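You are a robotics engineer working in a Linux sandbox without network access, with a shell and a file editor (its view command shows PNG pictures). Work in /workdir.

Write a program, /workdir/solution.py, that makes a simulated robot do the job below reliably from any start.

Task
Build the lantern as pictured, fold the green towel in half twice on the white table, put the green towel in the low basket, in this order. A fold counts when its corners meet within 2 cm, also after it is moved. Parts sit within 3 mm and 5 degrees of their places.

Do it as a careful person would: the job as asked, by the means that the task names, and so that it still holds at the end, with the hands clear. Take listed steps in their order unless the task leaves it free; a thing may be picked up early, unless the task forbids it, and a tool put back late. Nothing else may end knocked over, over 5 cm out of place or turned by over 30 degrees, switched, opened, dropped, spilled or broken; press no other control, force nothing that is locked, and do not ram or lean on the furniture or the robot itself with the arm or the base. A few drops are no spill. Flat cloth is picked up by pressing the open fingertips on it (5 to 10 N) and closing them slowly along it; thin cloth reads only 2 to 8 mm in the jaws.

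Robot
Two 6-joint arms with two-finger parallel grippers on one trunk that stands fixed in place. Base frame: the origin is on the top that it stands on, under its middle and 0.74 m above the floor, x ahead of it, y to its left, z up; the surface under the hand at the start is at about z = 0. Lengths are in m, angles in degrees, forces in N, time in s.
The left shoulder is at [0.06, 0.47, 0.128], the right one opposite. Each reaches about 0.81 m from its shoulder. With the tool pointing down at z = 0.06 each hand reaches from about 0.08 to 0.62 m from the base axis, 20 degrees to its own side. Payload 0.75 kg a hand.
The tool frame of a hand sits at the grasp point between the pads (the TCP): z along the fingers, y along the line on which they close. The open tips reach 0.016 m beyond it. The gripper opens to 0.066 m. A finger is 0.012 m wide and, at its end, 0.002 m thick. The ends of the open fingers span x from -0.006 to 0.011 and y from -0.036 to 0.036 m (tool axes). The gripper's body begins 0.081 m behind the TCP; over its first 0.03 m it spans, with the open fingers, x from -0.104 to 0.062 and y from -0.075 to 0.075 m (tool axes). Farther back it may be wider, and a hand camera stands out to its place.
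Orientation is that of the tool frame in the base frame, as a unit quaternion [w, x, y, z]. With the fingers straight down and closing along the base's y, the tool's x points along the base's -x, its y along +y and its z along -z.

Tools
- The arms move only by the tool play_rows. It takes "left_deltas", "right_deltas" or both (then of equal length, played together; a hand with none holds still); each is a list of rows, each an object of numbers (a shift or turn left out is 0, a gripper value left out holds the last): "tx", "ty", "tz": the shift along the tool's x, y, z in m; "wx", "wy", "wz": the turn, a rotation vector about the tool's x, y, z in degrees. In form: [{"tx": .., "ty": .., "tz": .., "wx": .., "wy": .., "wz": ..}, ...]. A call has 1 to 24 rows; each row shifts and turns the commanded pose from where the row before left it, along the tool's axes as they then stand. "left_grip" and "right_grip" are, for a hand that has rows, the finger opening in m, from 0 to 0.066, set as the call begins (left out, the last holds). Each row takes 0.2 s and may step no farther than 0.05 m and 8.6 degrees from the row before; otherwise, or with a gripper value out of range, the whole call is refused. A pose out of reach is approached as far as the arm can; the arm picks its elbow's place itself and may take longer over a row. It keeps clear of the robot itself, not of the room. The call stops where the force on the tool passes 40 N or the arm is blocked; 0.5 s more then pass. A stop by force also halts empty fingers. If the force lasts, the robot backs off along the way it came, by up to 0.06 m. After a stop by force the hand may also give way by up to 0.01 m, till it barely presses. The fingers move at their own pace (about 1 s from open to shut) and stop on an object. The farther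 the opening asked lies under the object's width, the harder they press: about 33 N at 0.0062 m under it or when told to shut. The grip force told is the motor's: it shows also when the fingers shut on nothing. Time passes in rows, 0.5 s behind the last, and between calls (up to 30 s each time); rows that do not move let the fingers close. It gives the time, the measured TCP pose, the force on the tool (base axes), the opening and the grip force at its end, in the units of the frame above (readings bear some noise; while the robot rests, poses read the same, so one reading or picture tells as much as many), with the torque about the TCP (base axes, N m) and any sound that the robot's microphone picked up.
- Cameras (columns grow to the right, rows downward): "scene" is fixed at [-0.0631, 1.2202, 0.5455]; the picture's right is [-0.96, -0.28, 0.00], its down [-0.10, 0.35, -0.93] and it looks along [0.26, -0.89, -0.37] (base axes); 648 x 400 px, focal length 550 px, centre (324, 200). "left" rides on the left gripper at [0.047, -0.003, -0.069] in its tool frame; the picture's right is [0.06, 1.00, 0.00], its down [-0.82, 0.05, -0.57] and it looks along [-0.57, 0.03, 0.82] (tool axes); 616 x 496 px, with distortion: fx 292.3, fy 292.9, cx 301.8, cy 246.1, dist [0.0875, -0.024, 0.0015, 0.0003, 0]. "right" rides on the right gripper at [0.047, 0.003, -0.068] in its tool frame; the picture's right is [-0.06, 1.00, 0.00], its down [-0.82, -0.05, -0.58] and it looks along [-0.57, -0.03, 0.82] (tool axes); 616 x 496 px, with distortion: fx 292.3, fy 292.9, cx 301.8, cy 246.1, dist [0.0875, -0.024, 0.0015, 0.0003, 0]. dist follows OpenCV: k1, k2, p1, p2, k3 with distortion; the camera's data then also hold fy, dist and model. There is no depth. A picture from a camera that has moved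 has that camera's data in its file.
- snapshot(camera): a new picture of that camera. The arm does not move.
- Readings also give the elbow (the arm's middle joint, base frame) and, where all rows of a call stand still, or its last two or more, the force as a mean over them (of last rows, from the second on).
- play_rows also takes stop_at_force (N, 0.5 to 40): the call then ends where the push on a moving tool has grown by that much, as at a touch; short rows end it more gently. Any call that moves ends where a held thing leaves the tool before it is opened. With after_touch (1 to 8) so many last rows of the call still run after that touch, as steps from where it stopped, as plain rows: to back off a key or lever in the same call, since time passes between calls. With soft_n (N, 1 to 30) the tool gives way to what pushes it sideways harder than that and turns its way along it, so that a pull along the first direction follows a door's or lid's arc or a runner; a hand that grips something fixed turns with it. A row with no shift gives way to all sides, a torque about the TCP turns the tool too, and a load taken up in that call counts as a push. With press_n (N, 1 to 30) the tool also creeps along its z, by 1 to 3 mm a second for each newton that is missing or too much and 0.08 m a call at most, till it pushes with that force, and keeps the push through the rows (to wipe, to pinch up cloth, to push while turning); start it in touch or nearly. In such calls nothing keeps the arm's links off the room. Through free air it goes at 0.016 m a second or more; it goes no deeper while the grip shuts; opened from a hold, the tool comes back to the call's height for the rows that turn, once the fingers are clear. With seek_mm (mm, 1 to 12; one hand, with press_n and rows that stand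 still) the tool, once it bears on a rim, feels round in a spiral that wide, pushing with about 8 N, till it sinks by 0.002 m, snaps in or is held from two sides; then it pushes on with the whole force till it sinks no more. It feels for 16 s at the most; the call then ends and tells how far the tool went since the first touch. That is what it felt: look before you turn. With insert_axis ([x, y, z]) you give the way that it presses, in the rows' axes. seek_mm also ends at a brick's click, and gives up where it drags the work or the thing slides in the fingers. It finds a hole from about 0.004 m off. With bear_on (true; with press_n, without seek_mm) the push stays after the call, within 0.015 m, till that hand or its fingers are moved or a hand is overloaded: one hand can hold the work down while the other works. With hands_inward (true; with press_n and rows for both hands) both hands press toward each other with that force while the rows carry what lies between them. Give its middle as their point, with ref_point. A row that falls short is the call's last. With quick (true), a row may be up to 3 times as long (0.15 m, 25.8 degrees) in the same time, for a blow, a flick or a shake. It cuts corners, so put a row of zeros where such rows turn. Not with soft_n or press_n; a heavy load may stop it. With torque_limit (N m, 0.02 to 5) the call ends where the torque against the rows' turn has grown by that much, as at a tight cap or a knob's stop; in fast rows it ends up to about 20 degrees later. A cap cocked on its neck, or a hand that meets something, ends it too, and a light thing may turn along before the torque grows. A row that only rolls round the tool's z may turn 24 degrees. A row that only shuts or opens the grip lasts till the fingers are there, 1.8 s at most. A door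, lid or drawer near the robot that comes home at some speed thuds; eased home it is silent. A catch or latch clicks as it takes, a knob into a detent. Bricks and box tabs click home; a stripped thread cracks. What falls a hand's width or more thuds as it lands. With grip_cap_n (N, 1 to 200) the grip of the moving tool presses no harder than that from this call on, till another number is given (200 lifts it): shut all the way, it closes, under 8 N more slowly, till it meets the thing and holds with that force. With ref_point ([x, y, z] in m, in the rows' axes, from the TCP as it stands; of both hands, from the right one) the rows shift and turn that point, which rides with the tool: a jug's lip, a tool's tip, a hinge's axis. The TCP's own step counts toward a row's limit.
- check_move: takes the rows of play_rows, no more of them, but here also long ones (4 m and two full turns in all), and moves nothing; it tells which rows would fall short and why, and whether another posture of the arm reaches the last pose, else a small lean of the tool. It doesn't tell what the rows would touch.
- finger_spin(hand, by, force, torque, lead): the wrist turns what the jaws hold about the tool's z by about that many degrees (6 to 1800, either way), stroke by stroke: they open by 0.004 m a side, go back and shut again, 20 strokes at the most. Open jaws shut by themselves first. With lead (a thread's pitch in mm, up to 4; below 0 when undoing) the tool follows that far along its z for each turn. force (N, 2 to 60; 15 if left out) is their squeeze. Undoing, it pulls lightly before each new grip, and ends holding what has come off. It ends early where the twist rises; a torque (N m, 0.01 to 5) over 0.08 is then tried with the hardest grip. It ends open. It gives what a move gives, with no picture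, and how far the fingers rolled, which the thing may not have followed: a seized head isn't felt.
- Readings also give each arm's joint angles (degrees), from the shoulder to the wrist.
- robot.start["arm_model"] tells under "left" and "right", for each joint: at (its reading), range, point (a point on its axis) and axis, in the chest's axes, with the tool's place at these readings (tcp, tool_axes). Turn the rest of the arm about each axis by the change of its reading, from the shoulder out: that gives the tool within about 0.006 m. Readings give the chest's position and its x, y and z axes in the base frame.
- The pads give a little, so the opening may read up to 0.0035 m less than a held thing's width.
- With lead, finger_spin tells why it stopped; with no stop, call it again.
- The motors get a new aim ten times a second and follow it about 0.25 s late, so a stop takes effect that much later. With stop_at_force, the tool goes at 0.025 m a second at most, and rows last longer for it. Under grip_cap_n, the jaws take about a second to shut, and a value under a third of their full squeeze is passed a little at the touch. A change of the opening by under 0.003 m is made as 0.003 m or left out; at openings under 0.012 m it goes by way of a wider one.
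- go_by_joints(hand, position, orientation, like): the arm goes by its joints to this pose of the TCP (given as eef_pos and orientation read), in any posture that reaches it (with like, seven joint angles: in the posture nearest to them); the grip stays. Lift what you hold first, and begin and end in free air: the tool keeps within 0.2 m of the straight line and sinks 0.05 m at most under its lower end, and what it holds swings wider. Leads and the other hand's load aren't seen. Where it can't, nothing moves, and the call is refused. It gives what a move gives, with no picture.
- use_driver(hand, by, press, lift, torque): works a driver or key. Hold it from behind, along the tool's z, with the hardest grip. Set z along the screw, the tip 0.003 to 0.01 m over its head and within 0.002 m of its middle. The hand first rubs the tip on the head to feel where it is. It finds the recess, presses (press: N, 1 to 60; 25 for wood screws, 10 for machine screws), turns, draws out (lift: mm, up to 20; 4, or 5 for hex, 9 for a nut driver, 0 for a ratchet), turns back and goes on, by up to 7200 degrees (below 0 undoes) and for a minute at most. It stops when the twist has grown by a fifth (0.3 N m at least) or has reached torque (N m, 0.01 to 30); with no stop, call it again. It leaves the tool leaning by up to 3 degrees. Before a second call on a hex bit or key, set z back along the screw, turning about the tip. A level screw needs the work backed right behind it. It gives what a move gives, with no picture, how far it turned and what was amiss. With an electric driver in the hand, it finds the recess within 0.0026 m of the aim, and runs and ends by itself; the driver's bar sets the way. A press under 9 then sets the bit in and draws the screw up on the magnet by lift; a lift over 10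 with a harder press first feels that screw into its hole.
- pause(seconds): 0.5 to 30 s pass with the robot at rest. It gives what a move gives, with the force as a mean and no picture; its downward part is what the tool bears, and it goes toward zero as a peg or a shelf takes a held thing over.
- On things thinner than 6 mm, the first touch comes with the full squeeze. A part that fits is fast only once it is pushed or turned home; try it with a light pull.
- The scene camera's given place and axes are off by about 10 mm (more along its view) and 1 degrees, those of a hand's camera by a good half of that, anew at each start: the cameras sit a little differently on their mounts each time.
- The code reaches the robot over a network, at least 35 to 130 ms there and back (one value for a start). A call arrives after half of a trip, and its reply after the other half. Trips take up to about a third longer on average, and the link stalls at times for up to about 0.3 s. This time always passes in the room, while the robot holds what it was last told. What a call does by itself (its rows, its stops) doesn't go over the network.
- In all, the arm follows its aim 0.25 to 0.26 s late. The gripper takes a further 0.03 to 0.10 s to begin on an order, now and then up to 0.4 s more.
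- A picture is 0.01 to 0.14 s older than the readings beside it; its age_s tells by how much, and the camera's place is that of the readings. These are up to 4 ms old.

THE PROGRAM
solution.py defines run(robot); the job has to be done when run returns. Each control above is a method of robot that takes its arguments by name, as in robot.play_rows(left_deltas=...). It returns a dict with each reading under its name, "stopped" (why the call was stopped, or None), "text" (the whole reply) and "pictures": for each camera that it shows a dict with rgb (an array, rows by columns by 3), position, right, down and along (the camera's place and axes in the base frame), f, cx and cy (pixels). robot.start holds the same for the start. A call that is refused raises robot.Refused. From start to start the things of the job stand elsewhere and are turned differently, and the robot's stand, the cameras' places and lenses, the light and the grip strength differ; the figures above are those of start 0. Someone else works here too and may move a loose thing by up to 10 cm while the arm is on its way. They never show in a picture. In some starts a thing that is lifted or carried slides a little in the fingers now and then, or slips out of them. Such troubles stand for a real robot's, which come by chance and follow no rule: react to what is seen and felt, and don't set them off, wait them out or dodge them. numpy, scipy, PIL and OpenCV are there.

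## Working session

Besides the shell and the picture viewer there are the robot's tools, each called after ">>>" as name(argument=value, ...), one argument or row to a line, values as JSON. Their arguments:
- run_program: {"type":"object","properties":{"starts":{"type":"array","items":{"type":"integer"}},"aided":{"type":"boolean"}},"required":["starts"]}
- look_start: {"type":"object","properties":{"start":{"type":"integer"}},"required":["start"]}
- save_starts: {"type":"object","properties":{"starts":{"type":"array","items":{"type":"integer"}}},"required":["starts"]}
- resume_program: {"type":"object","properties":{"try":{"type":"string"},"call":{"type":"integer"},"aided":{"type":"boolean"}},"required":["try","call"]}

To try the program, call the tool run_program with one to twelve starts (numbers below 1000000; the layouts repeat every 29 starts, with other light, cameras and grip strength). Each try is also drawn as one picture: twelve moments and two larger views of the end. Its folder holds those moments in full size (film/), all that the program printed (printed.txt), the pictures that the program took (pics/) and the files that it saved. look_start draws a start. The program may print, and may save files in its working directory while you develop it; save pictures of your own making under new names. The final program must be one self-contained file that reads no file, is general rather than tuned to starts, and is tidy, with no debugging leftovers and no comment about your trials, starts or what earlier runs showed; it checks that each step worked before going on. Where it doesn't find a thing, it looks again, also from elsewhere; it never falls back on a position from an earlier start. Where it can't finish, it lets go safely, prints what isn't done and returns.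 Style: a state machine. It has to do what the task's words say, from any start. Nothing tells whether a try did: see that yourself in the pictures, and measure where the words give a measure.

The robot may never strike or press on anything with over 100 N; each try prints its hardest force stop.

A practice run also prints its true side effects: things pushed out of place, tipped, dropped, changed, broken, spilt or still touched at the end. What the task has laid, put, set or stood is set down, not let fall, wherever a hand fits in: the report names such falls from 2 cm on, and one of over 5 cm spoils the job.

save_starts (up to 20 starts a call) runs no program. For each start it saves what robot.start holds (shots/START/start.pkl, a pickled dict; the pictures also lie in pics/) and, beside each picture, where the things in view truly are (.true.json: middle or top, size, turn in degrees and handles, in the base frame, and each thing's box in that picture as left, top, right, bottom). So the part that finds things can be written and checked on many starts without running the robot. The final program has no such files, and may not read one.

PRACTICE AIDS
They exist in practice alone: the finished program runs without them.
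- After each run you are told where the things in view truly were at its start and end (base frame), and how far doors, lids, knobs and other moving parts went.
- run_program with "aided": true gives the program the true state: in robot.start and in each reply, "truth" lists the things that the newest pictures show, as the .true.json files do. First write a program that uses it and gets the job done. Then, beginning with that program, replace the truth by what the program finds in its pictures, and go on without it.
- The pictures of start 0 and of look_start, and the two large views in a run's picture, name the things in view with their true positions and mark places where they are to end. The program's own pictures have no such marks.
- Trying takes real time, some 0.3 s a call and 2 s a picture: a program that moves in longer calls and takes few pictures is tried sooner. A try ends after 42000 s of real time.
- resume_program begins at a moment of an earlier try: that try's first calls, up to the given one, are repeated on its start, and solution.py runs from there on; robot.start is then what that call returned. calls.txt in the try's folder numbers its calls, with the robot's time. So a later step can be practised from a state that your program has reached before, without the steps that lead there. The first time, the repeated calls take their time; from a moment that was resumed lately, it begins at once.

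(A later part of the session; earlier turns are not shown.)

```bash
cd /workdir && sed -n 280,376p src/70_towel.py
```

```text
            self.narrow(pinch.arm, opening, pinch.pose(pin + UP * lift - pinch.gape(opening or 0.006, lean), lean), 0.007)

    def slice_under(self, pinch, corner):
        """Draws the outer fingertip along the edge and in under all four layers; then the inner one comes down on them."""
        arm, way = pinch.arm, [(share * pinch.depth, pinch.aside - beside) for share, beside in SLICE]
        frame, rim = self.sight_edge(pinch, corner, 4, [(x + 0.02, y, SLICE_LEAN) for x, y in way])
        places = [frame.outward(np.array([x + edge_at(rim, y), y, 0])) for x, y in way]

        def outer_tip_at(place, opening=pinch.opening):
            return pinch.pose(place + pinch.gape(opening, SLICE_LEAN), SLICE_LEAN)

        start = outer_tip_at(places[0])
        if self.basket.clearance(start.outward(hand_hull(pinch.opening))) < 0.005:
            raise Trouble("the basket is in the hand's way")
        arm.play(arm.line(start.shifted(UP * 0.025)), pinch.opening)
        table = UP * (self.touch(arm, start.outward(TIPS), start.R) - start.outward(TIPS)[2] - 0.001)
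        note("pinch", arm.side, "depth", pinch.depth / MM, "edge", np.array([edge_at(rim, y) for x, y in way]) / MM, "nod", pinch.nod, "touch", table[2] / MM + 1)
        arm.move(*(outer_tip_at(place + table) for place in places), step=0.005, free=False)
        for opening in (0.035, 0.02, 0):
            self.narrow(arm, opening, outer_tip_at(places[-1] + table, opening or 0.012), 0.005)

    def tug(self, pinch, pin):
        """Draws the uppermost layer toward the edge: the outer fingertip pins those that stand out, the inner one drags it."""
        arm, narrower = pinch.arm, pinch.opening - TUG_STROKE
        start = pinch.pose(pin + pinch.gape(pinch.opening, TUG_LEAN), TUG_LEAN)
        if self.basket.overstep(pin[None]) < 0 < self.basket.overstep(start.outward(hand_hull(pinch.opening))):
            raise Trouble("the basket is in the hand's way")
        arm.play(arm.line(start.shifted(UP * 0.035)), pinch.opening)
        self.touch(arm, start.outward(TIPS), start.R, deepest=0.0095)      # any deeper, a fingertip may catch in the cloth
        note("tips", (arm.target.p - start.p + pin) / MM, arm.force, "room", self.basket.overstep(start.outward(hand_hull(pinch.opening))) / MM)
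        self.narrow(arm, narrower, arm.target.shifted(-pinch.gape(TUG_STROKE, TUG_LEAN)), 0.007)
        self.narrow(arm, narrower, arm.target.shifted(UP * 0.04 - pinch.along * 0.014), 0.005)

    def carry(self, stops, summit, free=False):
        """Moves the hands together through their stops; after so many of these there is no way back."""
        self.paths = {arm: [arm.aim] + track(arm, stops[arm]) for arm in stops}
        self.summit = sum(stop[2] for stop in next(iter(stops.values()))[:summit])
        note("room", *[min(self.room(a, a.true_pose(q), 0.005) for q in p[len(p) // 2:]) / MM for a, p in self.paths.items()])
        self.rig.play({arm: path[1:] for arm, path in self.paths.items()}, {}, free=free)
        note("carried", *[(arm.tips - stops[arm][-1][0]) / MM for arm in stops], *[arm.opening / MM for arm in stops])
        self.paths = {}

    def release(self, *arms, opening=0.04, away=UP * 0.05):
        self.rig.play({arm: [None] * 4 for arm in arms}, {arm: opening for arm in arms}, free=False)
        self.rig.play({arm: track(arm, [(arm.target.outward(TIPS) + away, arm.target.R, 5)]) for arm in arms}, {})

    def let_go(self):
        """Ends a carry that was cut short, at its nearer end, and opens the hands there."""
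        paths, self.paths = self.paths, {}
        if any(EMPTY < arm.opening < 0.03 for arm in paths):
            row = int(np.mean([np.abs(np.array(path) - arm.joints).sum(1).argmin() for arm, path in paths.items()]))
            self.rig.play({arm: path[row:] if row > self.summit else path[row:0:-1] for arm, path in paths.items()}, {}, free=False)
        for arm in (self.left, self.right):
            if EMPTY < arm.opening < 0.03 and arm.tips[2] > 0.1:
                arm.play(track(arm, [(at_height(arm.tips, 0.09), arm.target.R, 12)]), free=False)
            if arm.opening < 0.03 or arm.tips[2] < 0.03:
                self.release(arm, opening=max(0.04, arm.opening), away=-arm.target.R[:, 2] * 0.06)


class Towel:
    """The towel's part of the job. The first fold goes from far to near, the second from left to right."""

    def __init__(self, rig, lantern):
        self.hands, self.left, self.right = Hands(rig, lantern), rig.left, rig.right
        self.rig = rig
        self.spread = None                 # the towel as last seen
        self.size = None                   # of the open towel
        self.folds = 0
        self.goals = {}                    # the corners on which each hand has laid its own
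        self.tops = {}                     # and its own, as they were seen to lie there
        self.overhang = 0.0                # how far other layers stand out beyond the lowest
        self.open_corner = None            # where all four corners lie, when it is folded twice
        self.ledges = {}                   # how far the uppermost layer has been seen to end short at each edge
        self.pinch = None                  # the hold by which the folded towel is carried

    def find_basket(self):
        hands, views = self.hands, []
        for spot in sorted(np.array(LOOKOUTS), key=lambda spot: spot[1]):
            views.append(hands.look_at(spot))
            basket = find_basket(views, spot, 3)
            if basket:
                views += [hands.look_at(basket.middle + direction(basket.turn) * end) for end in (-0.12, 0.06)]
                basket = find_basket(views, basket.middle, 4, basket.turn + np.arange(-9, 9.1, 1))
            if basket:
                hands.basket = basket
                return
        raise Trouble("the basket is not in sight")

    def look_over(self):
        """Looks till the towel's whole outline has been seen, and tells from its size how often it is folded."""
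        views, spots = [], ([self.spread.middle] if self.spread else []) + list(np.array(LOOKOUTS))
        while spots and len(views) < 10:
            views.append(self.hands.look_at(spots.pop(0)))
            spread = Spread(views, level(min(self.folds + 1, 2)))
            if spread.area > 0.01 and len(spread.unseen) < 8:
                self.spread = spread.measure()
                self.size = self.size or spread.depth * spread.width
```

```bash
cd /workdir && cat src/90_job.py; cat mk.sh final.sh; ls dev | head -150
```

```text
# ---------------------------------------------------------------- the job

class Job:
    """The state machine. Each state does one step and names the next; trouble leads to its fallback state."""

    FALLBACK = {"survey": "survey", "place_foot": "put_back", "pick_part": "put_back", "stand_part_up": "put_back",
                "fit_part": "put_back", "check_part": "put_back", "put_back": "put_back", "find_basket": "find_basket",
                "even_end": "even_side", "even_side": "pick_up_towel", "check_basket": "finish", "even_in_basket": "finish"}
    SETBACKS, ATTEMPTS = 16, 10            # allowed for one part or one fold; and how often the towel is handled for a fold
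    TOLERANCE = {1: 0.023, 2: 0.045}       # how far apart the corners of a fresh fold may seem to lie
    MEETING = 0.02                         # and how far in the end

    def __init__(self, robot):
        self.rig = Rig(robot)
        self.lantern, self.towel = Lantern(self.rig), None
        self.state, self.setbacks, self.attempts = "survey", 0, 0
        self.parts = list(PARTS)           # still to be put in place
        self.carried = False               # whether the part in turn has been over the lantern
        self.good_folds, self.in_basket = 0, False

    def step(self):
        try:
            self.state = getattr(self, self.state)()
        except (Trouble, self.rig.robot.Refused) as trouble:
            print(f"{self.state}: {trouble}")
            note("TROUBLE", trouble)
            self.setbacks += 5 if self.state in ("survey", "check_fold") else 1     # more looks seldom show more
            if self.state == "finish":
                self.state = None
            else:
                self.state = self.FALLBACK.get(self.state, "let_go") if self.setbacks <= self.SETBACKS else "finish"

    def park(self, arm, bearing):
        arm.travel(Pose(at_height(arm.shoulder + direction(bearing) * 0.24, 0.24), hand_axes(bearing)), 0.2, OPEN)

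    def survey(self):
        self.park(self.rig.right, 40)
        self.lantern.survey(-2 * self.setbacks)
        self.park(self.rig.left, 0)
        self.lantern.calibrate_other_arm(self.rig.right)
        self.park(self.rig.right, 40)
        return "place_foot"

    def next_part(self):
        self.parts.pop(0)
        self.setbacks, self.carried = 0, False
        return "pick_part" if self.parts else "find_basket"

    def place_foot(self):
        site = self.lantern.site()
        if length((site - self.lantern.places[FOOT])[:2]) > 0.01:
            self.lantern.pick(FOOT)
            self.lantern.set_down(FOOT, site)
            if not self.lantern.find_foot(self.rig.left.look(), 0.006):
                raise Trouble("the foot does not stand where it was set down")
        return self.next_part()

    def pick_part(self):
        self.lantern.pick(self.parts[0])
        return "stand_part_up" if is_lying(Pose(R=self.lantern.tilt)) else "fit_part"

    def stand_part_up(self):
        self.lantern.set_down(self.parts[0], self.lantern.stood_at)
        return "pick_part"

    def fit_part(self):
        self.carried = True
        self.lantern.fit(self.parts[0])
        return "check_part"

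    def check_part(self):
        self.carried = False
        if not self.lantern.is_seated(self.parts[0]):
            raise Trouble(f"the {self.parts[0].name} does not sit in its place")
        self.lantern.accept(self.parts[0])
        return self.next_part()

    def put_back(self):
        fallen = self.lantern.part_lost or self.carried and not self.lantern.is_holding()
        self.lantern.put_back(self.parts[0])
        self.carried, self.lantern.part_lost = fallen, False
        if self.lantern.foot_lost:
            self.lantern.look_for(FOOT)
        if self.parts[0] is FOOT:
            return "place_foot"
        return "check_part" if fallen else "pick_part"

    def find_basket(self):
        self.towel = self.towel or Towel(self.rig, self.lantern.places[FOOT])
        self.towel.find_basket()
        return "look_at_towel"

    def look_at_towel(self):
        towel = self.towel
        towel.look_over()
        if self.good_folds == 2 and towel.hands.basket.overstep(towel.spread.middle[None]) < 0:
            return "check_basket"
        self.good_folds = min(self.good_folds, towel.folds)
        if towel.folds > self.good_folds:
            return "check_fold"
        if towel.folds == 0 and towel.flaps():
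            return "open_flap"
        return "slide_towel" if towel.out_of_place() else ("fold_once", "fold_twice", "even_end")[towel.folds]

    def attempt(self, action):
        """Does something to the towel, unless that has been tried too often."""
        self.attempts += 1
        if self.attempts > self.ATTEMPTS:
            self.setbacks = self.SETBACKS
            raise Trouble("the towel does not do as it should")
        action()

    def open_flap(self):
        self.attempt(self.towel.open_flap)
        return "look_at_towel"

    def slide_towel(self):
        self.attempt(self.towel.slide)
        return "look_at_towel"

    def fold_once(self):
        self.attempt(self.towel.fold_once)
        return "look_at_towel"

    def fold_twice(self):
        self.attempt(self.towel.fold_twice)
        return "look_at_towel"

    def check_fold(self):
        if self.towel.misfit() > self.TOLERANCE[self.towel.folds]:
            print("check_fold: the corners do not meet")
            return "open_fold"
        self.good_folds, self.setbacks, self.attempts = self.towel.folds, 0, 0
        return "slide_towel" if self.towel.out_of_place() else ("fold_twice", "even_end")[self.good_folds - 1]

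    def open_fold(self):
        self.attempt(self.towel.open_fold)
        return "look_at_towel"

    def even_end(self):
        return "even_end" if self.towel.even_up(OPEN_END, 0.0) else "even_side"

    def even_side(self):
        if self.towel.even_up(OPEN_SIDE, 0.0):
            return "even_side"
        return "slide_towel" if self.towel.out_of_place() else "pick_up_towel"

    def pick_up_towel(self):
        self.attempt(self.towel.pick_up)
        return "lay_in_basket"

    def lay_in_basket(self):
        self.towel.lay_in()
        return "check_basket"

    def check_basket(self):
        self.in_basket = self.towel.lies_in_basket()
        return "even_in_basket" if self.in_basket else "finish"

    def even_in_basket(self):
        return "even_in_basket" if self.towel.even_up(OPEN_END, Basket.FLOOR) else "finish"

    def let_go(self):
        self.towel.hands.let_go()
        return "find_basket" if self.good_folds == 2 else "look_at_towel"

    def finish(self):
        """Frees both hands, takes them out of the way and tells what is left undone."""
        undone = [f"the lantern's {shape.name} is not in its place" for shape in self.parts]
        undone += ["the towel is not folded twice"] * (self.good_folds < 2) + ["the towel is not in the basket"] * (not self.in_basket)
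        if self.in_basket and self.towel.ledges.get(OPEN_END, [np.inf])[-1] > self.MEETING:
            undone.append("the corners of the towel are not seen to meet")
        print("Not done: " + "; ".join(undone) if undone else "Done.")
        if self.towel:
            self.towel.hands.let_go()
        elif self.lantern.held is not None:
            self.lantern.put_back(self.parts[0])
        self.park(self.rig.left, -20)
        self.park(self.rig.right, 20)


def run(robot):
    job = Job(robot)
    while job.state:
        job.step()
#!/bin/bash
# usage: mk.sh [python lines]  builds the practice solution.py from src/*, the practice hooks and the given lines
cd /workdir; (cat src/*.py dev/note.py dev/hooks.py; for x in "$@"; do if [ -f "$x" ]; then cat "$x"; else echo "$x"; fi; done) > solution.py; python3 -c "import ast;ast.parse(open('/workdir/solution.py').read())" && wc -l solution.py
#!/bin/bash
# builds the tidy solution.py
cd /workdir; cat src/*.py | grep -v -E '^\s*note\(|^\s*at = arm\.tips|self\.force = ' | sed -e "s/; tr(self, '')//" > solution.py
python3 -c "import ast;ast.parse(open('/workdir/solution.py').read())" && wc -l solution.py; grep -n -E 'note\(|\btr\(|truth|open\(|pickle|print\(' solution.py
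70_orderA.py
90_orderA.py
all.sh
base0.py
bs.py
cal1.py
cal2.py
cal3.py
cal4.py
cal5.py
cal6.py
carry.py
cloth_lib.py
common.py
crops.py
cy.py
cyc.py
cyc2.py
cyc3.py
cyc4.py
cyc5.py
cyc6.py
cyc7.py
data.py
e1.py
e10.py
e2.py
e3.py
e4.py
e5.py
e6.py
e7.py
e8.py
e9.py
exp_band.py
exp_cloth1.py
exp_cloth2.py
exp_cloth3.py
exp_cloth4.py
exp_cloth5.py
exp_cloth6.py
exp_cloth7.py
exp_cloth8.py
exp_fine.py
exp_fric.py
exp_l1.py
exp_step.py
exp_tv.py
f1.py
f2.py
f2a.py
f2all.py
f2stat.py
flaps.py
flapx.py
from031.py
gm.py
hooks.py
hs.py
kin0.py
left_behind.py
lib.py
lt.py
m.sh
meas.py
montage.py
mosaic.py
moved.py
n.sh
note.py
old_60.py
old_70.py
p_band.py
p_drag.py
p_hold.py
p_ly.py
p_s2.py
p_s3.py
p_sl2.py
p_take.py
p_tug.py
pc.py
pm.py
pp.sh
probe.py
r068.py
relay.py
sc.py
sc1.py
scs.py
show.py
side.py
st.py
t.sh
t_basket.py
t_cal.py
t_cal2.py
t_carry.py
t_chart.py
t_cloth.py
t_col.py
t_cup.py
t_f1.py
t_f2.py
t_glass.py
t_hold.py
t_hold2.py
t_hold3.py
t_hold4.py
t_lay.py
t_lay2.py
t_lean.py
t_ledge.py
t_ledge2.py
t_ledge3.py
t_left.py
t_left2.py
t_ly.py
t_p2.py
t_parts.py
t_pick.py
t_reach2.py
t_reach3.py
t_rims.py
t_roll.py
t_seq.py
t_side.py
t_survey.py
t_sweep.py
t_tea.py
t_tea2.py
t_tugs.py
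t_weave.py
t_wide.py
t_wide2.py
t_zoom.py
tails.py
tb.py
td.py
tk.py
truth.py
tt.py
tug.py
tugb.py
tw.py
unused.py
v.py
vc.py
vis0.py
vv.py
```

```bash
cd /workdir && sed -n 246,281p src/70_towel.py; cat dev/note.py dev/hooks.py; cat dev/p_sl2.py; cat dev/t_f2.py
```

```text
                raise Trouble("a corner of the towel is not where it was")
            frame = Pose(at_height(corner.tip, 0), frame.R)
            if length((corner.tip - guess.tip)[:2]) < 0.025:
                break
        return frame, frame.inward(np.pad(Spread([view], height).rim, ((0, 0), (0, 1))))

    def straddle(self, pinch, corner, layers):
        """Sets the open fingers astride the edge beside a corner and presses them down."""
        arm, lean = pinch.arm, rise_angle(layers, pinch.opening)
        scooping = [(pinch.depth, pinch.aside, rise_angle(layers, 0))] if layers > 1 else []
        frame, rim = self.sight_edge(pinch, corner, layers, [(0.01, pinch.aside, lean)] + scooping)
        edge, R = frame.outward(np.array([edge_at(rim, pinch.aside), pinch.aside, 0])), pinch.axes(lean, pinch.nod)
        middle = edge + pinch.along * (pinch.depth - pinch.opening / 2)
        touch = self.touch(arm, middle + UP * layers * 0.002, R, pinch.opening)
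        give = 0.007 * length((middle - arm.shoulder)[:2])             # the arm is the softer the farther it reaches
        arm.move(tips_at(at_height(middle, touch - give), R), step=0.002, free=False)
        pinch.depth, pinch.aside = (arm.tips - edge) @ pinch.along + pinch.opening / 2, frame.inward(arm.tips)[1]
        note("pinch", arm.side, "nod", pinch.nod, "off", frame.inward(edge)[0] / MM, "touch", touch / MM, "a", pinch.depth / MM, "side", pinch.aside / MM, arm.force)

    def narrow(self, arm, opening, pose, step):
        """Sets the grip on the way to a pose; loose cloth between the fingers comes and goes, so that is no slip."""
        for attempt in range(3):
            try:
                return arm.play(arm.line(pose, step=step) + [None] * (1 if opening else 3), opening, free=False)
            except Slip:
                continue
            except Jam:
                pose = pose.shifted(UP * 0.002)

    def scoop(self, pinch):
        """Shuts the fingers on two layers in stages. The inner one pins them, the outer one scoops along the table."""
        pin = pinch.arm.target.outward(TIPS) + pinch.gape(pinch.opening, rise_angle(2, pinch.opening))
        for opening, lift in ((0.037, 0), (0.026, 0), (0.014, 0.0007), (0, 0.002)):
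            lean = rise_angle(2, opening)
            self.narrow(pinch.arm, opening, pinch.pose(pin + UP * lift - pinch.gape(opening or 0.006, lean), lean), 0.007)


import time, pickle, os
np.set_printoptions(precision=1,suppress=True,linewidth=200)
START=int(os.getcwd().split('start')[-1]) if 'start' in os.getcwd() else -1
LOG=[]
def note(*a):
    print(*['[%.2f %.2f]'%(x.match,x.extent) if isinstance(x,Sighting) else '%.1f'%x if isinstance(x,float) else x for x in a],file=open('notes.txt','a'))
_look=Arm.look
def look(self):
    r=self.rig.robot.snapshot(camera=self.side); p=r['pictures'][self.side]
    LOG.append(dict(side=self.side,pic=p,joints=self.joints,opening=self.opening,errors=self.errors.copy(),mount=(self.mount.p,self.mount.R),truth=r.get('truth')))
    pickle.dump(LOG[-1],open('v%03d.pkl'%(len(LOG)-1),'wb')); note('#',len(LOG)-1)
    return View(p,self)
Arm.look=look

import io
class Counted:
    def __init__(s,r,n): s.r=r; s.n=n; s.start=r.start; s.Refused=r.Refused
    def __getattr__(s,k):
        f=getattr(s.r,k)
        def g(**kw):
            s.n+=1; out=f(**kw)
            if out.get('stopped'): note('STOPPED',s.n,out['stopped'])
            return out
        return g
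class Pick(pickle.Pickler):
    def persistent_id(s,o):
        if isinstance(o,Counted): return ('robot',)
        if isinstance(o,Shape): return ('shape',o.name)
        if isinstance(o,View): return ('none',)
        if isinstance(o,type) and globals().get(o.__name__) is o: return ('class',o.__name__)
class Unpick(pickle.Unpickler):
    def persistent_load(s,p):
        return {'robot':lambda:s.robot,'shape':lambda:globals()[p[1].upper()],'none':lambda:None,'class':lambda:globals()[p[1]]}[p[0]]()
LAST=[]; BAIL=2; MEND=False; RESUME=None; UNTIL=None; PATCH=lambda job:None
def tr(job,tag):
    if not job.rig.robot.start.get('truth'): return
    r=job.rig.robot.r.snapshot(camera='scene'); job.rig.robot.n+=1
    t=[x for x in r.get('truth') or [] if x['name']=='green towel']
    if not t: return
    t=t[0]; c=np.array(t['own_corners']); LAST[:]=[c]; f=lambda c:' '.join('%d,%d,%d'%tuple(np.round(p*1e3)) for p in c)
    note('TRUTH',f(c),'| rel',' '.join('%d,%d'%tuple(np.round((p-c[2])[:2]*1e3)) for p in c[[0,1,3]]),'| out',f(np.array(t['corners'])),'top %d open %.2f'%(t['top_z']*1e3,t['lies_open']))
def tints(job,run):
    import glob
    fs=sorted(glob.glob('/workdir/runs/%s*/v0*.pkl'%run))[:30]; ds=[pickle.load(open(f,'rb')) for f in fs]
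    for a in (job.rig.left,job.rig.right):
        vs=[View(d['pic'],a) for d in [d for d in ds if d['side']==a.side][:10]]; a.tint=np.median([v.white/v.white[1] for v in vs],axis=0)
def run(robot):
    if RESUME:
        import glob
        u=Unpick(open(glob.glob('/workdir/runs/%s*/ck%03d.pkl'%RESUME)[0],'rb')); u.robot=robot=Counted(robot,RESUME[1]); job=u.load()
    else:
        robot=Counted(robot,0); job=Job(robot)
    job.attempts=getattr(job,'attempts',0); job.good_folds=getattr(job,'good_folds',job.towel.folds if job.towel else 0); job.in_basket=False; PATCH(job); t0=time.time()
    while job.state and job.state!=UNTIL:
        Pick(open('ck%03d.pkl'%robot.n,'wb')).dump(job); note('==',job.state,'call',robot.n,'real',int(time.time()-t0))
        st=job.state; job.step()
        if job.towel and (job.setbacks>=BAIL or job.state=='open_fold' and not MEND) or job.setbacks>=BAIL+3: break
        if st in ('open_flap','slide_towel','fold_once','fold_twice','pick_up_towel','lay_in_basket','let_go','open_fold','even_end','even_side','even_in_basket') : tr(job,st)
    Pick(open('ck%03d.pkl'%robot.n,'wb')).dump(job); note('== end',job.state,'call',robot.n,'real',int(time.time()-t0))
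def resume_from(table):
    global RESUME
    RESUME=table[START]
R76={130:('076_start130',351),131:('076_start131',298),132:('076_start132',313),133:('076_start133',326),134:('076_start134',380),136:('076_start136',431),137:('076_start137',323)}
Lantern.tilt=np.eye(3); Lantern.part_lost=False; Lantern.stood_at=None
# the second fold with a sliced hold
F2={283:322,286:305,290:372,291:366,292:357,293:323,294:290,295:304,296:315,297:303,298:356,299:379}
resume_from({s:('155_start%d'%s,n) for s,n in F2.items()})
V={'A':dict(skew=0,lean=42,close=[(0.035,42,0,0),(0.018,42,0,0),(0,42,0,0)]),
   'B':dict(skew=-20,lean=40,close=[(0.035,35,-12,0),(0.02,26,-4,0),(0,20,0,0.002)])}
def slice2(H,pinch,corner,skew,lean,close):
    arm,way=pinch.arm,[(share*pinch.depth,pinch.aside+beside*SHORT) for share,beside in SLICE]
    frame,rim=H.sight_edge(pinch,corner,2,[(x+0.02,y,lean) for x,y in way])
    places=[frame.outward(np.array([x+edge_at(rim,y),y,0])) for x,y in way]
    def outer(place,opening=pinch.opening,lean=lean,skew=skew):
        q=Pinch(arm,pinch.inward+skew,pinch.facing); return q.pose(place+q.gape(opening,lean),lean)
    start=outer(places[0]); note('slice room',H.room(arm,start,pinch.opening)/MM,'lantern',H.lantern/MM)
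    if H.room(arm,start,pinch.opening)<0.003: raise Trouble('no room')
    arm.play(arm.line(start.shifted(UP*0.025)),pinch.opening)
    table=UP*(H.touch(arm,start.outward(TIPS),start.R)-start.outward(TIPS)[2]-0.001)
    note("pinch",arm.side,"edge",np.array([edge_at(rim,y) for x,y in way])/MM,"touch",table[2]/MM+1,arm.force)
    arm.move(*(outer(place+table) for place in places),step=0.005,free=False)
    note('sliced',(arm.tips-outer(places[-1]+table).outward(TIPS))/MM,arm.force,arm.joints); arm.look(); tr(H,'')
    for opening,le,sk,lift in close:
        H.narrow(arm,opening,outer(places[-1]+table+UP*lift,opening or 0.007,le,sk),0.005)
    note('closed',arm.force,arm.joints)
def fold_twice(self):
    near_right,_,_,near_left=self.spread.corners; tr(self,'')
    pinch=Pinch(self.left,self.spread.turn-90,90,ASIDE,DEPTH)
    self.hands.park(self.right); note('variant',VAR[START])
    slice2(self.hands,pinch,near_left,**V[VAR[START]])
    self.fold([pinch],[near_right],self.spread.width,SECOND_AIM,LANDING)
Towel.fold_twice=fold_twice
Job.even_end=Job.slide_towel=lambda job:None
SHORT,ASIDE,DEPTH,LANDING=0.85,0.05,0.04,10
BAIL=1
VAR={298:'A',297:'B',295:'B',290:'A'}
import sys,glob,re,numpy as np
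for d in sorted(sum([glob.glob('/workdir/runs/%s*'%a) for a in sys.argv[1:]],[])):
    L=[re.sub(' +',' ',l).replace('[ ','[').replace(' ]',']').strip() for l in open(d+'/notes.txt')]
    i=[k for k,l in enumerate(L) if l.startswith('== fold_twice')][0]; j=[k for k,l in enumerate(L) if k>i and l.startswith('==')][0]; S=L[i:j]
    T=lambda S:[np.array([list(map(int,p.split(','))) for p in l.split()[1:5]]) for l in S if l.startswith('TRUTH')]
    a=T(L[:i])[-1]; h,c=T(S)[0],T(S)[-1]; e=c-c[0]; f=lambda v:'%d,%d'%(-v[1],v[0])
    k=[k for k,l in enumerate(S) if l.startswith('goal')][0]; g=np.array(list(map(float,re.findall(r'\[(.*?)\]',S[k-1])[0].split())))
    m=[l for l in L[j:] if l.startswith('misfit')][0]; mm=[list(map(float,x.split())) for x in re.findall(r'\[(.*?)\]',m)]
    print(d[-3:],'F1 R',f(a[1]-a[0]),'L',f(a[2]-a[3]),'held z',h[2,2],h[3,2],'w',*[l.split()[-1] for l in S if l.startswith(('shut','carried'))],'goalerr',f(g-c[0,:2]),'tips',re.findall(r'\[.*?\]',[l for l in S if l.startswith('carried')][-1])[0],'y',c[0,1],'p%d,%d,%d l%d,%d,%d'%(*-e[1:,1],*e[1:,0]),'ovh %d'%(mm[0][1]-mm[1][1]))
```

```bash
cd /workdir && cat dev/tb.py; for r in 175 176 177 179 186; do echo $r; python3 dev/tb.py $r | sed 's/[a-z_]* ![^|]*|/!/g'; done
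```

```text
# corner offsets from the second fold on
import sys,glob,re,numpy as np
for d in sorted(sum([glob.glob('/workdir/runs/%s*'%a) for a in sys.argv[1:]],[])):
    out=[]; tag=''; st=''; last=None; two=False
    for l in list(open(d+'/notes.txt'))+['== end']:
        l=re.sub(' +',' ',l).replace('[ ','[').replace(' ]',']').strip()
        if l.startswith('=='):
            if last is not None and st!='pick_up_towel' and np.ptp(last[:,:2],axis=0).max()<80:
                c=last; e=c-c[0]; e=np.c_[-e[:,0],-e[:,1]] if 'basket' in st else np.c_[-e[:,1],e[:,0]]
                if not (st.startswith('even') and 'F' not in tag): out.append('%s%s p%d,%d,%d l%d,%d,%d M%d'%({'fold_twice':'F2','slide_towel':'sl','lay_in_basket':'\n      BASKET'}.get(st,'SIDE' if st=='even_side' else 'tug' if st.startswith('even') else st),tag,*e[1:,0],*e[1:,1],max(np.linalg.norm((a-b)[:2]) for a in c for b in c)))
                else: out.append(tag.replace('L','S') if st=='even_side' else tag)
            elif '!' in tag or st=='pick_up_towel': out.append(st[:4]+tag)
            st=l.split()[1]; last=None; tag=''
        elif l.startswith('TRUTH'): last=np.array([list(map(int,p.split(','))) for p in l.split()[1:5]])
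        elif l.startswith('ledge'): tag+=' L%.0f'%float(l.split()[1])
        elif l.startswith('shut') and st in('pick_up_towel',): tag+=' w'+l.split()[1]
        elif l.startswith('tips'): f=re.findall(r'\[(.*?)\]',l); tag+=' F%.0f'%float(f[1].split()[2])+(' r%.0f'%-float(l.split()[-1]) if st=='even_in_basket' else '')
        elif l.startswith('TROUBLE'): tag+=' !'+l[8:50]
    print(d[-3:],' |'.join(out))
175
290 !F2 p11,11,-2 l1,2,-2 M13 |tug L15 F4 p11,11,2 l2,2,-2 M11 | L10 | S0 |pick w9.3 |
      BASKET p12,14,5 l3,5,0 M14 | L11
295 F2 p12,-1,-5 l2,-2,-3 M17 |tug L19 F7 p13,1,0 l4,-4,-5 M15 |tug L14 F4 p11,1,0 l5,-4,-5 M14 | L15 | S0 |pick w9.5 |
      BASKET p4,-12,-18 l4,-6,-11 M26 |tug L28 F9 r19 p4,-11,-15 l5,-7,-11 M24 |tug L20 F9 r19 p4,-12,-13 l5,-8,-11 M23 | L20
299 !!!!!!!!F2 p11,-2,-17 l1,3,-3 M28 |tug L32 F4 p11,-1,-17 l1,1,-7 M29 | L31 | S-2 |pick w9.1 |
      BASKET p12,-2,-22 l0,0,0 M34 |tug L29 F9 r21 p12,-2,-17 l1,0,0 M29 |tug L26 F8 r12 p12,-1,-15 l3,1,0 M27 |tug L20 F12 r18 p16,5,-8 l2,1,0 M24 | L11
311 !!F2 p14,1,-8 l-2,-5,-4 M22 |tug L26 F5 p14,1,-2 l-1,-6,-7 M17 |tug L19 F5 p14,2,-2 l0,-6,-7 M17 | L19 | S0 |pick w10.7 |
      BASKET p8,4,1 l-1,0,-4 M8 | L11
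323 !F2 p7,10,-4 l-6,-2,3 M14 |tug L17 F5 p9,12,1 l-6,-3,3 M12 | L10 |SIDE L12 F6 p8,11,-1 l-6,-4,-4 M12 | S-1 |pick w10.7 |
      BASKET p-4,1,-8 l0,3,6 M10 | L13
326 !!!!!!!!!!!F2 p12,7,1 l-2,-3,7 M14 |tug L14 F6 p13,8,8 l-2,-4,8 M13 | L3 |SIDE L12 F3 p13,7,7 l-1,-3,2 M13 | S5 |pick w9.3 |
      BASKET p1,-4,-12 l-5,-7,-4 M13 |tug L15 F9 r16 p1,-4,-9 l-5,-7,-4 M10 | L11
327 !!F2 p14,4,-1 l5,2,2 M15 |tug L19 F3 p13,4,3 l5,1,2 M13 | L10 | S-4 |pick w9.6 |
      BASKET p10,1,-3 l4,2,-2 M14 |tug L16 F8 r21 p10,2,1 l6,3,-1 M11 | L8
329 !F2 p10,6,-1 l-2,3,3 M12 | L11 | S5 |pick w10.1 |
      BASKET p-1,-2,-13 l0,5,4 M13 |tug L16 F8 r14 p-2,-3,-7 l0,4,5 M8 | L9
331 !!F2 p13,10,1 l-2,0,6 M14 |tug L16 F4 p14,10,6 l-2,-1,7 M14 | L6 |SIDE L13 F5 p14,10,5 l-2,-2,1 M14 | S4 |pick w9.5 |
      BASKET p10,8,0 l-2,-3,0 M10 | L12
332 !!F2 p13,11,6 l-2,-1,2 M13 | L10 | S3 |pick w9.1 |
      BASKET p10,9,2 l-5,-7,-3 M11 | L9
340 F2 p10,14,2 l-2,-1,0 M14 |tug L14 F5 p9,14,8 l-2,-2,-1 M14 | L7 | S0 |pick w10.7 |
      BASKET p11,11,0 l-3,-5,-8 M12 | L13
352 F2 p11,7,-17 l-1,17,11 M30 |tug L32 F4 p11,14,-10 l1,21,12 M25 |tug L21 F3 p11,15,-9 l1,20,11 M25 | L21 |SIDE L19 F4 p11,16,-10 l0,18,10 M27 | S19 |pick w10.6 |
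      BASKET p8,4,-15 l1,19,8 M24 |tug L24 F10 r37 p8,4,-8 l1,19,10 M19 |tug L15 F11 r34 p8,4,-5 l1,19,12 M19 | L9
176
334 F2 p10,16,0 l-3,-3,3 M17 |tug L19 F5 p10,16,6 l-3,-4,4 M16 | L11 |SIDE L9 F6 p10,16,5 l-1,-5,-3 M16 | S0 |pick w10.5 |
      BASKET p8,8,-6 l-1,-4,-4 M14 |tug L17 F12 r20 p9,9,3 l-2,-5,-3 M10 | L7
335 !F2 p12,7,-7 l1,-1,-5 M19 |tug L19 F6 p13,11,-2 l2,0,-6 M17 |tug L15 F8 p13,12,5 l4,1,-6 M13 | L7 | S0 |pick w10.5 |
      BASKET p8,1,-6 l2,-3,-11 M19 |tug L15 F5 r22 p7,0,-3 l3,-2,-10 M16 | L14
336 !!pick !the fingers have missed the band
337 F2 p10,9,-2 l-2,-2,-7 M13 | L10 | S0 |pick w9.9 |
      BASKET p6,2,-9 l-3,-5,-11 M17 | L13
338 F2 p9,18,5 l3,9,4 M20 |sl p9,18,5 l3,10,3 M20 | L13 | S1 |pick w9.0 |
      BASKET p7,6,-11 l4,10,-1 M20 |tug L17 F9 r23 p7,6,-7 l4,10,-1 M17 | L12
339 !!!!!!!!!!F2 p14,15,7 l7,13,21 M22 | L5 |SIDE L22 F6 p12,15,5 l10,17,22 M22 | S2 |pick w9.0 |
      BASKET p8,7,-3 l3,4,1 M11 | L12
341 !F2 p11,-2,-4 l1,1,2 M15 |tug L23 F4 p12,-6,-3 l2,-4,-3 M18 | L13 | S0 |pick w9.5 |
      BASKET p7,-2,-8 l-1,-1,-8 M16 |tug L17 F13 r28 p7,0,-3 l0,-2,-8 M12 | L10
342 !F2 p11,8,3 l0,-1,-2 M11 | L8 | S0 |pick w10.1 |
      BASKET p6,-1,-6 l-2,-6,-8 M13 | L13
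343 !F2 p13,15,-2 l5,13,25 M25 |!SIDE L29 F6 p13,14,-2 l4,12,15 M18 |SIDE L12 F7 p13,15,-2 l4,9,6 M17 | S0 |pick w14.4 |
      BASKET p8,6,-13 l0,5,5 M21 |tug L21 F13 r8 p9,8,-5 l2,6,6 M14 |tug L14 F9 r5 p9,8,-4 l2,6,7 M13 | L13
344 !!F2 p11,11,-1 l0,3,-1 M12 | L13 | S1 |pick w9.4 |
      BASKET p9,2,-9 l1,0,-4 M18 |tug L18 F7 r26 p8,3,-3 l1,0,-5 M12 | L8
345 !!F2 p16,4,-1 l8,10,20 M20 |tug L21 F8 p18,5,4 l8,7,19 M19 | L12 |SIDE L18 F7 p18,5,1 l7,6,10 M19 | S4 |sl p17,5,0 l7,6,11 M18 |tug L21 F6 p17,3,0 l8,5,11 M18 | L20 | S-1 |pick w9.0 |
      BASKET p14,-4,-8 l9,4,11 M22 |tug L23 F10 r25 p13,-5,-7 l10,4,11 M20 |tug L19 F10 r8 p12,-6,-7 l12,3,11 M20 | L19 !the basket is in the hand's way
346 !F2 p11,11,8 l3,2,6 M11 | L4 | S3 |pick w9.2 |
      BASKET p6,1,-4 l2,1,-1 M10 | L10
177
336 !F2 p-47,-24,-25 l3,13,-2 M47 |tug L32 F2 p-47,-26,-20 l2,14,-7 M47 |tug L23 F5 p-48,-27,-19 l1,13,-8 M48 |tug L20 F6 p-48,-28,-19 l-1,11,-10 M48 |tug L19 F7 p-46,-27,-15 l-2,10,-11 M46 | L16 | S0 |pick w14.1 |
      BASKET p-64,-48,-40 l-2,-2,-8 M64 |chec !the right hand cannot reach [0.2 -0.4 0.1]
179
350 pick !stopped in row 3 (left hand): the held thi
354 pick !the cup has been moved
186
340 
350 
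354 
358 
```

```bash
cd /workdir && cat src/60_cloth.py; df -h /workdir | tail -1
```

```text
# ---------------------------------------------------------------- finding the towel and the basket

LAYER = 0.005                              # what each layer of the towel adds to its height


def level(layers):
    """Height of the uppermost of so many layers."""
    return layers * LAYER - 0.002


def cloth_from_above(view, chart, z):
    """On a chart: how much each place looks like the towel, its brightness, and where the view shows it."""
    light, valid = view.from_above(chart, z)
    light = light * view.white / view.white[1] / view.arm.tint + 0.002
    green = np.log(light[..., 1] / light[..., 0]) + 0.5 * np.log(light[..., 1] / light[..., 2])
    return np.float32(np.clip((green - 0.15) / 0.25, 0, 1)), np.float32(np.log(light[..., 1] + 0.01)), np.float32(valid)


def slid(image, cells):
    """The image as it is so many cells farther on."""
    return cv2.warpAffine(image, np.float32([[1, 0, -cells[1]], [0, 1, -cells[0]]]), image.shape[::-1])


def line_mean(image, along, start, end):
    """The mean of an image along a line from each of its cells."""
    half = int(max(abs(start), abs(end))) + 1
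    kernel = np.zeros((2 * half + 1, 2 * half + 1), np.float32)
    np.add.at(kernel, tuple(np.int32(np.round(half + np.outer(along[:2], np.linspace(start, end, 200))))), 1 / 200)
    return cv2.filter2D(image, -1, kernel, borderType=cv2.BORDER_CONSTANT)


class Corner:
    """A corner of the cloth, with the heading from its tip into the cloth."""

    def __init__(self, tip, inward):
        self.tip, self.inward = np.array(tip, float), inward

    def inset(self, depth):
        return self.tip + direction(self.inward) * depth


def find_corner(view, guess, slack, uppermost=True):
    """The corner near a guess: that of the uppermost layer, whose edges cast thin shadows, or that of the outline."""
    step, side_length = MM, 0.06
    chart = Chart(guess.tip - slack - side_length - 0.02, guess.tip + slack + side_length + 0.02, step)
    green, bright, valid = cloth_from_above(view, chart, guess.tip[2])
    scores, headings = [], []
    for side in (1, -1):
        angles, rays = guess.inward + side * 45 + np.arange(-24, 25, 3), []
        for angle in angles:
            along, out = direction(angle), direction(angle + side * 90) * MM / step
            greens, brights = (line_mean(image, along, -0.004 / step, 0.004 / step) for image in (green, bright))
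            inside, outside = slid(greens, -2.5 * out), slid(greens, 2.5 * out)
            edge = inside - outside
            if uppermost:
                shadow = slid(brights, 2 * out)
                depth = np.minimum(slid(brights, -2 * out), slid(brights, 11 * out) + 0.02) - shadow
                edge = 0.6 * edge + inside * outside * depth / (np.abs(depth) + 0.08)
            shown = np.float32(slid(valid, -6 * out) + slid(valid, 11 * out) > 1.99)
            total, count = (line_mean(np.float32(image), along, 0.003 / step, side_length / step) for image in (edge * shown, shown))
            rays.append(total / (count + 0.15) * 1.15 - 0.003 * abs(angle - angles.mean()))
        scores.append(np.max(rays, axis=0))
        headings.append(angles[np.argmax(rays, axis=0)])
    away = np.linalg.norm(chart.points(guess.tip[2]) - guess.tip, axis=2) / slack
    merit = np.where((away < 1) & (valid > 0), scores[0] + scores[1] + 0.5 * np.minimum(*scores) - 0.15 * away, -1)
    cell = np.unravel_index(merit.argmax(), merit.shape)
    score = min(scores[0][cell], scores[1][cell])
    note("corner", chart.place(cell) / MM, headings[0][cell], headings[1][cell], "%.2f %.2f" % (scores[0][cell], scores[1][cell]))
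    if merit[cell] < 0 or score < 0.38:
        return None
    return Corner(at_height(chart.place(cell), guess.tip[2]), (headings[0][cell] + headings[1][cell]) / 2)


def ledge_width(view, frame, side, z):
    """How far the uppermost layer ends short of the outline on one side of a corner, by the innermost shadow of an edge."""
    chart = Chart(frame.p - 0.09, frame.p + 0.09, MM)
    green, bright, _ = cloth_from_above(view, chart, z)
    inward, beside, shadows = np.arange(-0.008, 0.045, MM), np.arange(0.012, 0.06, MM), []
    for skew in range(-12, 13, 3):
        lines = frame.outward(direction(0) * inward[:, None, None] + direction(skew + 90 * side) * beside[:, None])
        greens, brights = (chart.lookup(image, lines).mean(1) for image in (green, bright))
        shadows.append((brights[5:] - brights[1:-4]) * (greens[:-5] > 0.8))
    shadow = np.max(shadows, axis=0)
    edges = [i for i in np.flatnonzero(shadow > max(0.2, 0.55 * shadow.max())) if shadow[i] == shadow[max(i - 4, 0):i + 5].max()]
    return inward[3 + edges[-1]] if edges else 0.0


class Spread:
    """The towel's outline in some views, and the four-sided figure that it fills or would fill if it lay open."""

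    def __init__(self, views, z):
        self.chart = chart = Chart((0.0, -0.62), (0.72, 0.62), 0.002)
        seen, green = np.zeros((2, *chart.shape))
        for view in views:
            cloth, _, valid = cloth_from_above(view, chart, z)
            weight = valid * (view.camera.p[2] / np.sum((chart.points() - view.camera.p) ** 2, axis=2)) ** 2
            seen, green = seen + weight, green + weight * cloth
        mask = cv2.morphologyEx(np.uint8(green > 0.5 * seen), cv2.MORPH_OPEN, disc(2))
        _, labels, stats, _ = cv2.connectedComponentsWithStats(mask)
        areas = np.r_[0, stats[1:, cv2.CC_STAT_AREA]] * chart.step ** 2
        self.mask, self.area, self.z = np.uint8(labels == areas.argmax()), areas.max(), z
        cells = max(cv2.findContours(self.mask, cv2.RETR_EXTERNAL, cv2.CHAIN_APPROX_NONE)[0], key=len)[:, 0, ::-1]
        self.rim = chart.place(cells)
        self.unseen = self.rim[cv2.erode(np.uint8(seen > 0), disc(3))[tuple(cells.T)] == 0]

    def measure(self):
        """Finds the corners, the middle, the heading of the sides that run away from the robot, and the size."""
        self.corners = self.four_sides(self.z)
        for corner in self.corners:
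            outermost = self.rim[(self.rim @ direction(corner.inward)[:2]).argmin()]
            if self.flap(corner) is None and length(outermost - corner.tip[:2]) < 0.035:
                corner.tip = at_height(outermost, self.z) - direction(corner.inward) * 0.003
        a, b, c, d = (at_height(corner.tip, 0) for corner in self.corners)
        self.middle, self.turn = (a + b + c + d) / 4, heading(b + c - a - d + np.cross(c + d - a - b, UP))
        self.depth, self.width = length(b + c - a - d) / 2, length(c + d - a - b) / 2
        return self

    def leading_spot(self, way, margin):
        """The place on the towel that lies foremost when it slides this way, a margin inside its rim."""
        inside = cv2.distanceTransform(self.mask, cv2.DIST_L2, 5) * self.chart.step
        spots = self.middle + unit(way) * np.arange(0, 0.3, 0.005)[:, None]
        return spots[np.flatnonzero(np.r_[True, self.chart.lookup(inside, spots)[1:] >= margin]).max()]

    def four_sides(self, z):
        """The corners in turn: near right, far right, far left, near left."""
        tangents = np.roll(self.rim, -6, 0) - np.roll(self.rim, 6, 0)
        facing = np.degrees(np.arctan2(tangents[:, 1], tangents[:, 0])) - 90
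        turn = max(range(-44, 46), key=lambda t: np.exp(-(((facing - t + 45) % 90 - 45) / 8) ** 2).sum() * (1 - abs(t) / 200))
        sides = []
        for nominal in turn + np.array([180, 270, 0, 90]):
            lines = []
            for angle in nominal + np.arange(-18, 19):
                normal = direction(angle)[:2]
                offsets = self.rim[np.abs(wrapped(facing - angle)) < 25] @ normal
                support = (np.abs(offsets - offsets[:, None]) < 0.003).sum(1)
                lines += [(support.max(), angle, offsets[support == support.max()].mean())] if len(offsets) else []
            if not lines:
                raise Trouble("the towel's outline has no four sides")
            sides.append(max(lines)[1:])
        return [Corner(at_height(np.linalg.solve([direction(a)[:2], direction(b)[:2]], [s, t]), z), a + wrapped(b - a) / 2 + 180)
                for (a, s), (b, t) in zip(sides, sides[1:] + sides[:1])]

    def flap(self, corner):
        """Where a corner should lie that has been turned over onto the towel; None if it lies out flat."""
        nearest = self.rim[np.linalg.norm(self.rim - corner.tip[:2], axis=1).argmin()]
        if length(nearest - corner.tip[:2]) < 0.025:
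            return None
        crease = self.rim[np.linalg.norm(self.rim - nearest, axis=1) < 0.7 * length(nearest - corner.tip[:2])]
        normal = at_height(np.linalg.svd(crease - crease.mean(0), full_matrices=False)[2][1], 0)
        depth = (at_height(crease.mean(0), 0) - corner.tip) @ normal
        tip = corner.tip + normal * 2 * depth
        return Corner(at_height(tip, level(2)), 2 * heading(normal) + 180 - corner.inward)


class Basket:
    """The low wire basket: the middle of its floor and the heading of its long sides."""

    LENGTH, WIDTH, HEIGHT = 0.368, 0.188, 0.068    # of its rim
    FLOOR = 0.005

    def __init__(self, middle, turn):
        self.frame, self.middle, self.turn = Pose(middle, about_z(turn)), middle, turn

    def clearance(self, points):
        beyond = np.abs(self.frame.inward(points)) - [self.LENGTH / 2, self.WIDTH / 2, self.HEIGHT]
        return np.where(beyond.max(1) > 0, np.linalg.norm(np.maximum(beyond, 0), axis=1), beyond.max(1)).min()

    def overstep(self, points):
        """How far beyond its walls those of the points lie that are lower than its rim."""
        beyond = np.abs(self.frame.inward(points)) - [self.LENGTH / 2, self.WIDTH / 2, self.HEIGHT]
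        return beyond[beyond[:, 2] < 0.003, :2].max()


def find_basket(views, near, sides_needed, turns=np.arange(-90, 90, 1.5)):
    """The basket near a place, by the dark wire of its rim; None unless so many of its sides show."""
    chart = Chart(near - 0.42, near + 0.42, 0.003)
    wire, seen = np.zeros((2, *chart.shape), np.float32)
    for view in views:
        light, valid = view.from_above(chart, Basket.HEIGHT)
        bright = np.log(light[..., 1] + 0.02)
        valid = cv2.erode(np.uint8(valid & ~(cv2.morphologyEx(np.uint8(is_green(light)), cv2.MORPH_OPEN, disc(3)) > 0)), disc(2))
        wire += valid * np.clip(cv2.morphologyEx(bright, cv2.MORPH_BLACKHAT, disc(3)), 0, 1.2) * np.clip(1.5 - 5 * light[..., 1], 0, 1)
        seen += valid
    shown = np.float32(seen > 0)
    wire = blurred(wire / np.maximum(seen, 1), 0.6)
    best = (0.0, None, None)
    for turn in turns:
        sides = []
        for angle, long, apart in ((turn, Basket.LENGTH, Basket.WIDTH), (turn + 90, Basket.WIDTH, Basket.LENGTH)):
            half, out = (long / 2 - 0.015) / chart.step, direction(angle + 90) / chart.step
            total, count = (line_mean(image, direction(angle), -half, half) for image in (wire, shown))
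            line = total / (count + 0.1)
            sides += [slid(line, out * way * apart / 2) - 0.5 * slid(line, out * way * (apart / 2 + 0.009)) for way in (1, -1)]
        merit = np.mean(sides, axis=0) + np.sort(sides, axis=0)[-sides_needed]
        if merit.max() > best[0]:
            cell = np.unravel_index(merit.argmax(), merit.shape)
            best = (merit.max(), Basket(at_height(chart.place(cell), 0), turn), sorted(side[cell] for side in sides))
    note("basket", best[1] and best[1].middle / MM, best[1] and best[1].turn, np.array(best[2] or [0]) * 100)
    return best[1] if best[1] and best[2][-sides_needed] > 0.3 else None
/dev/vda        252G   29G   54G  35% /
```

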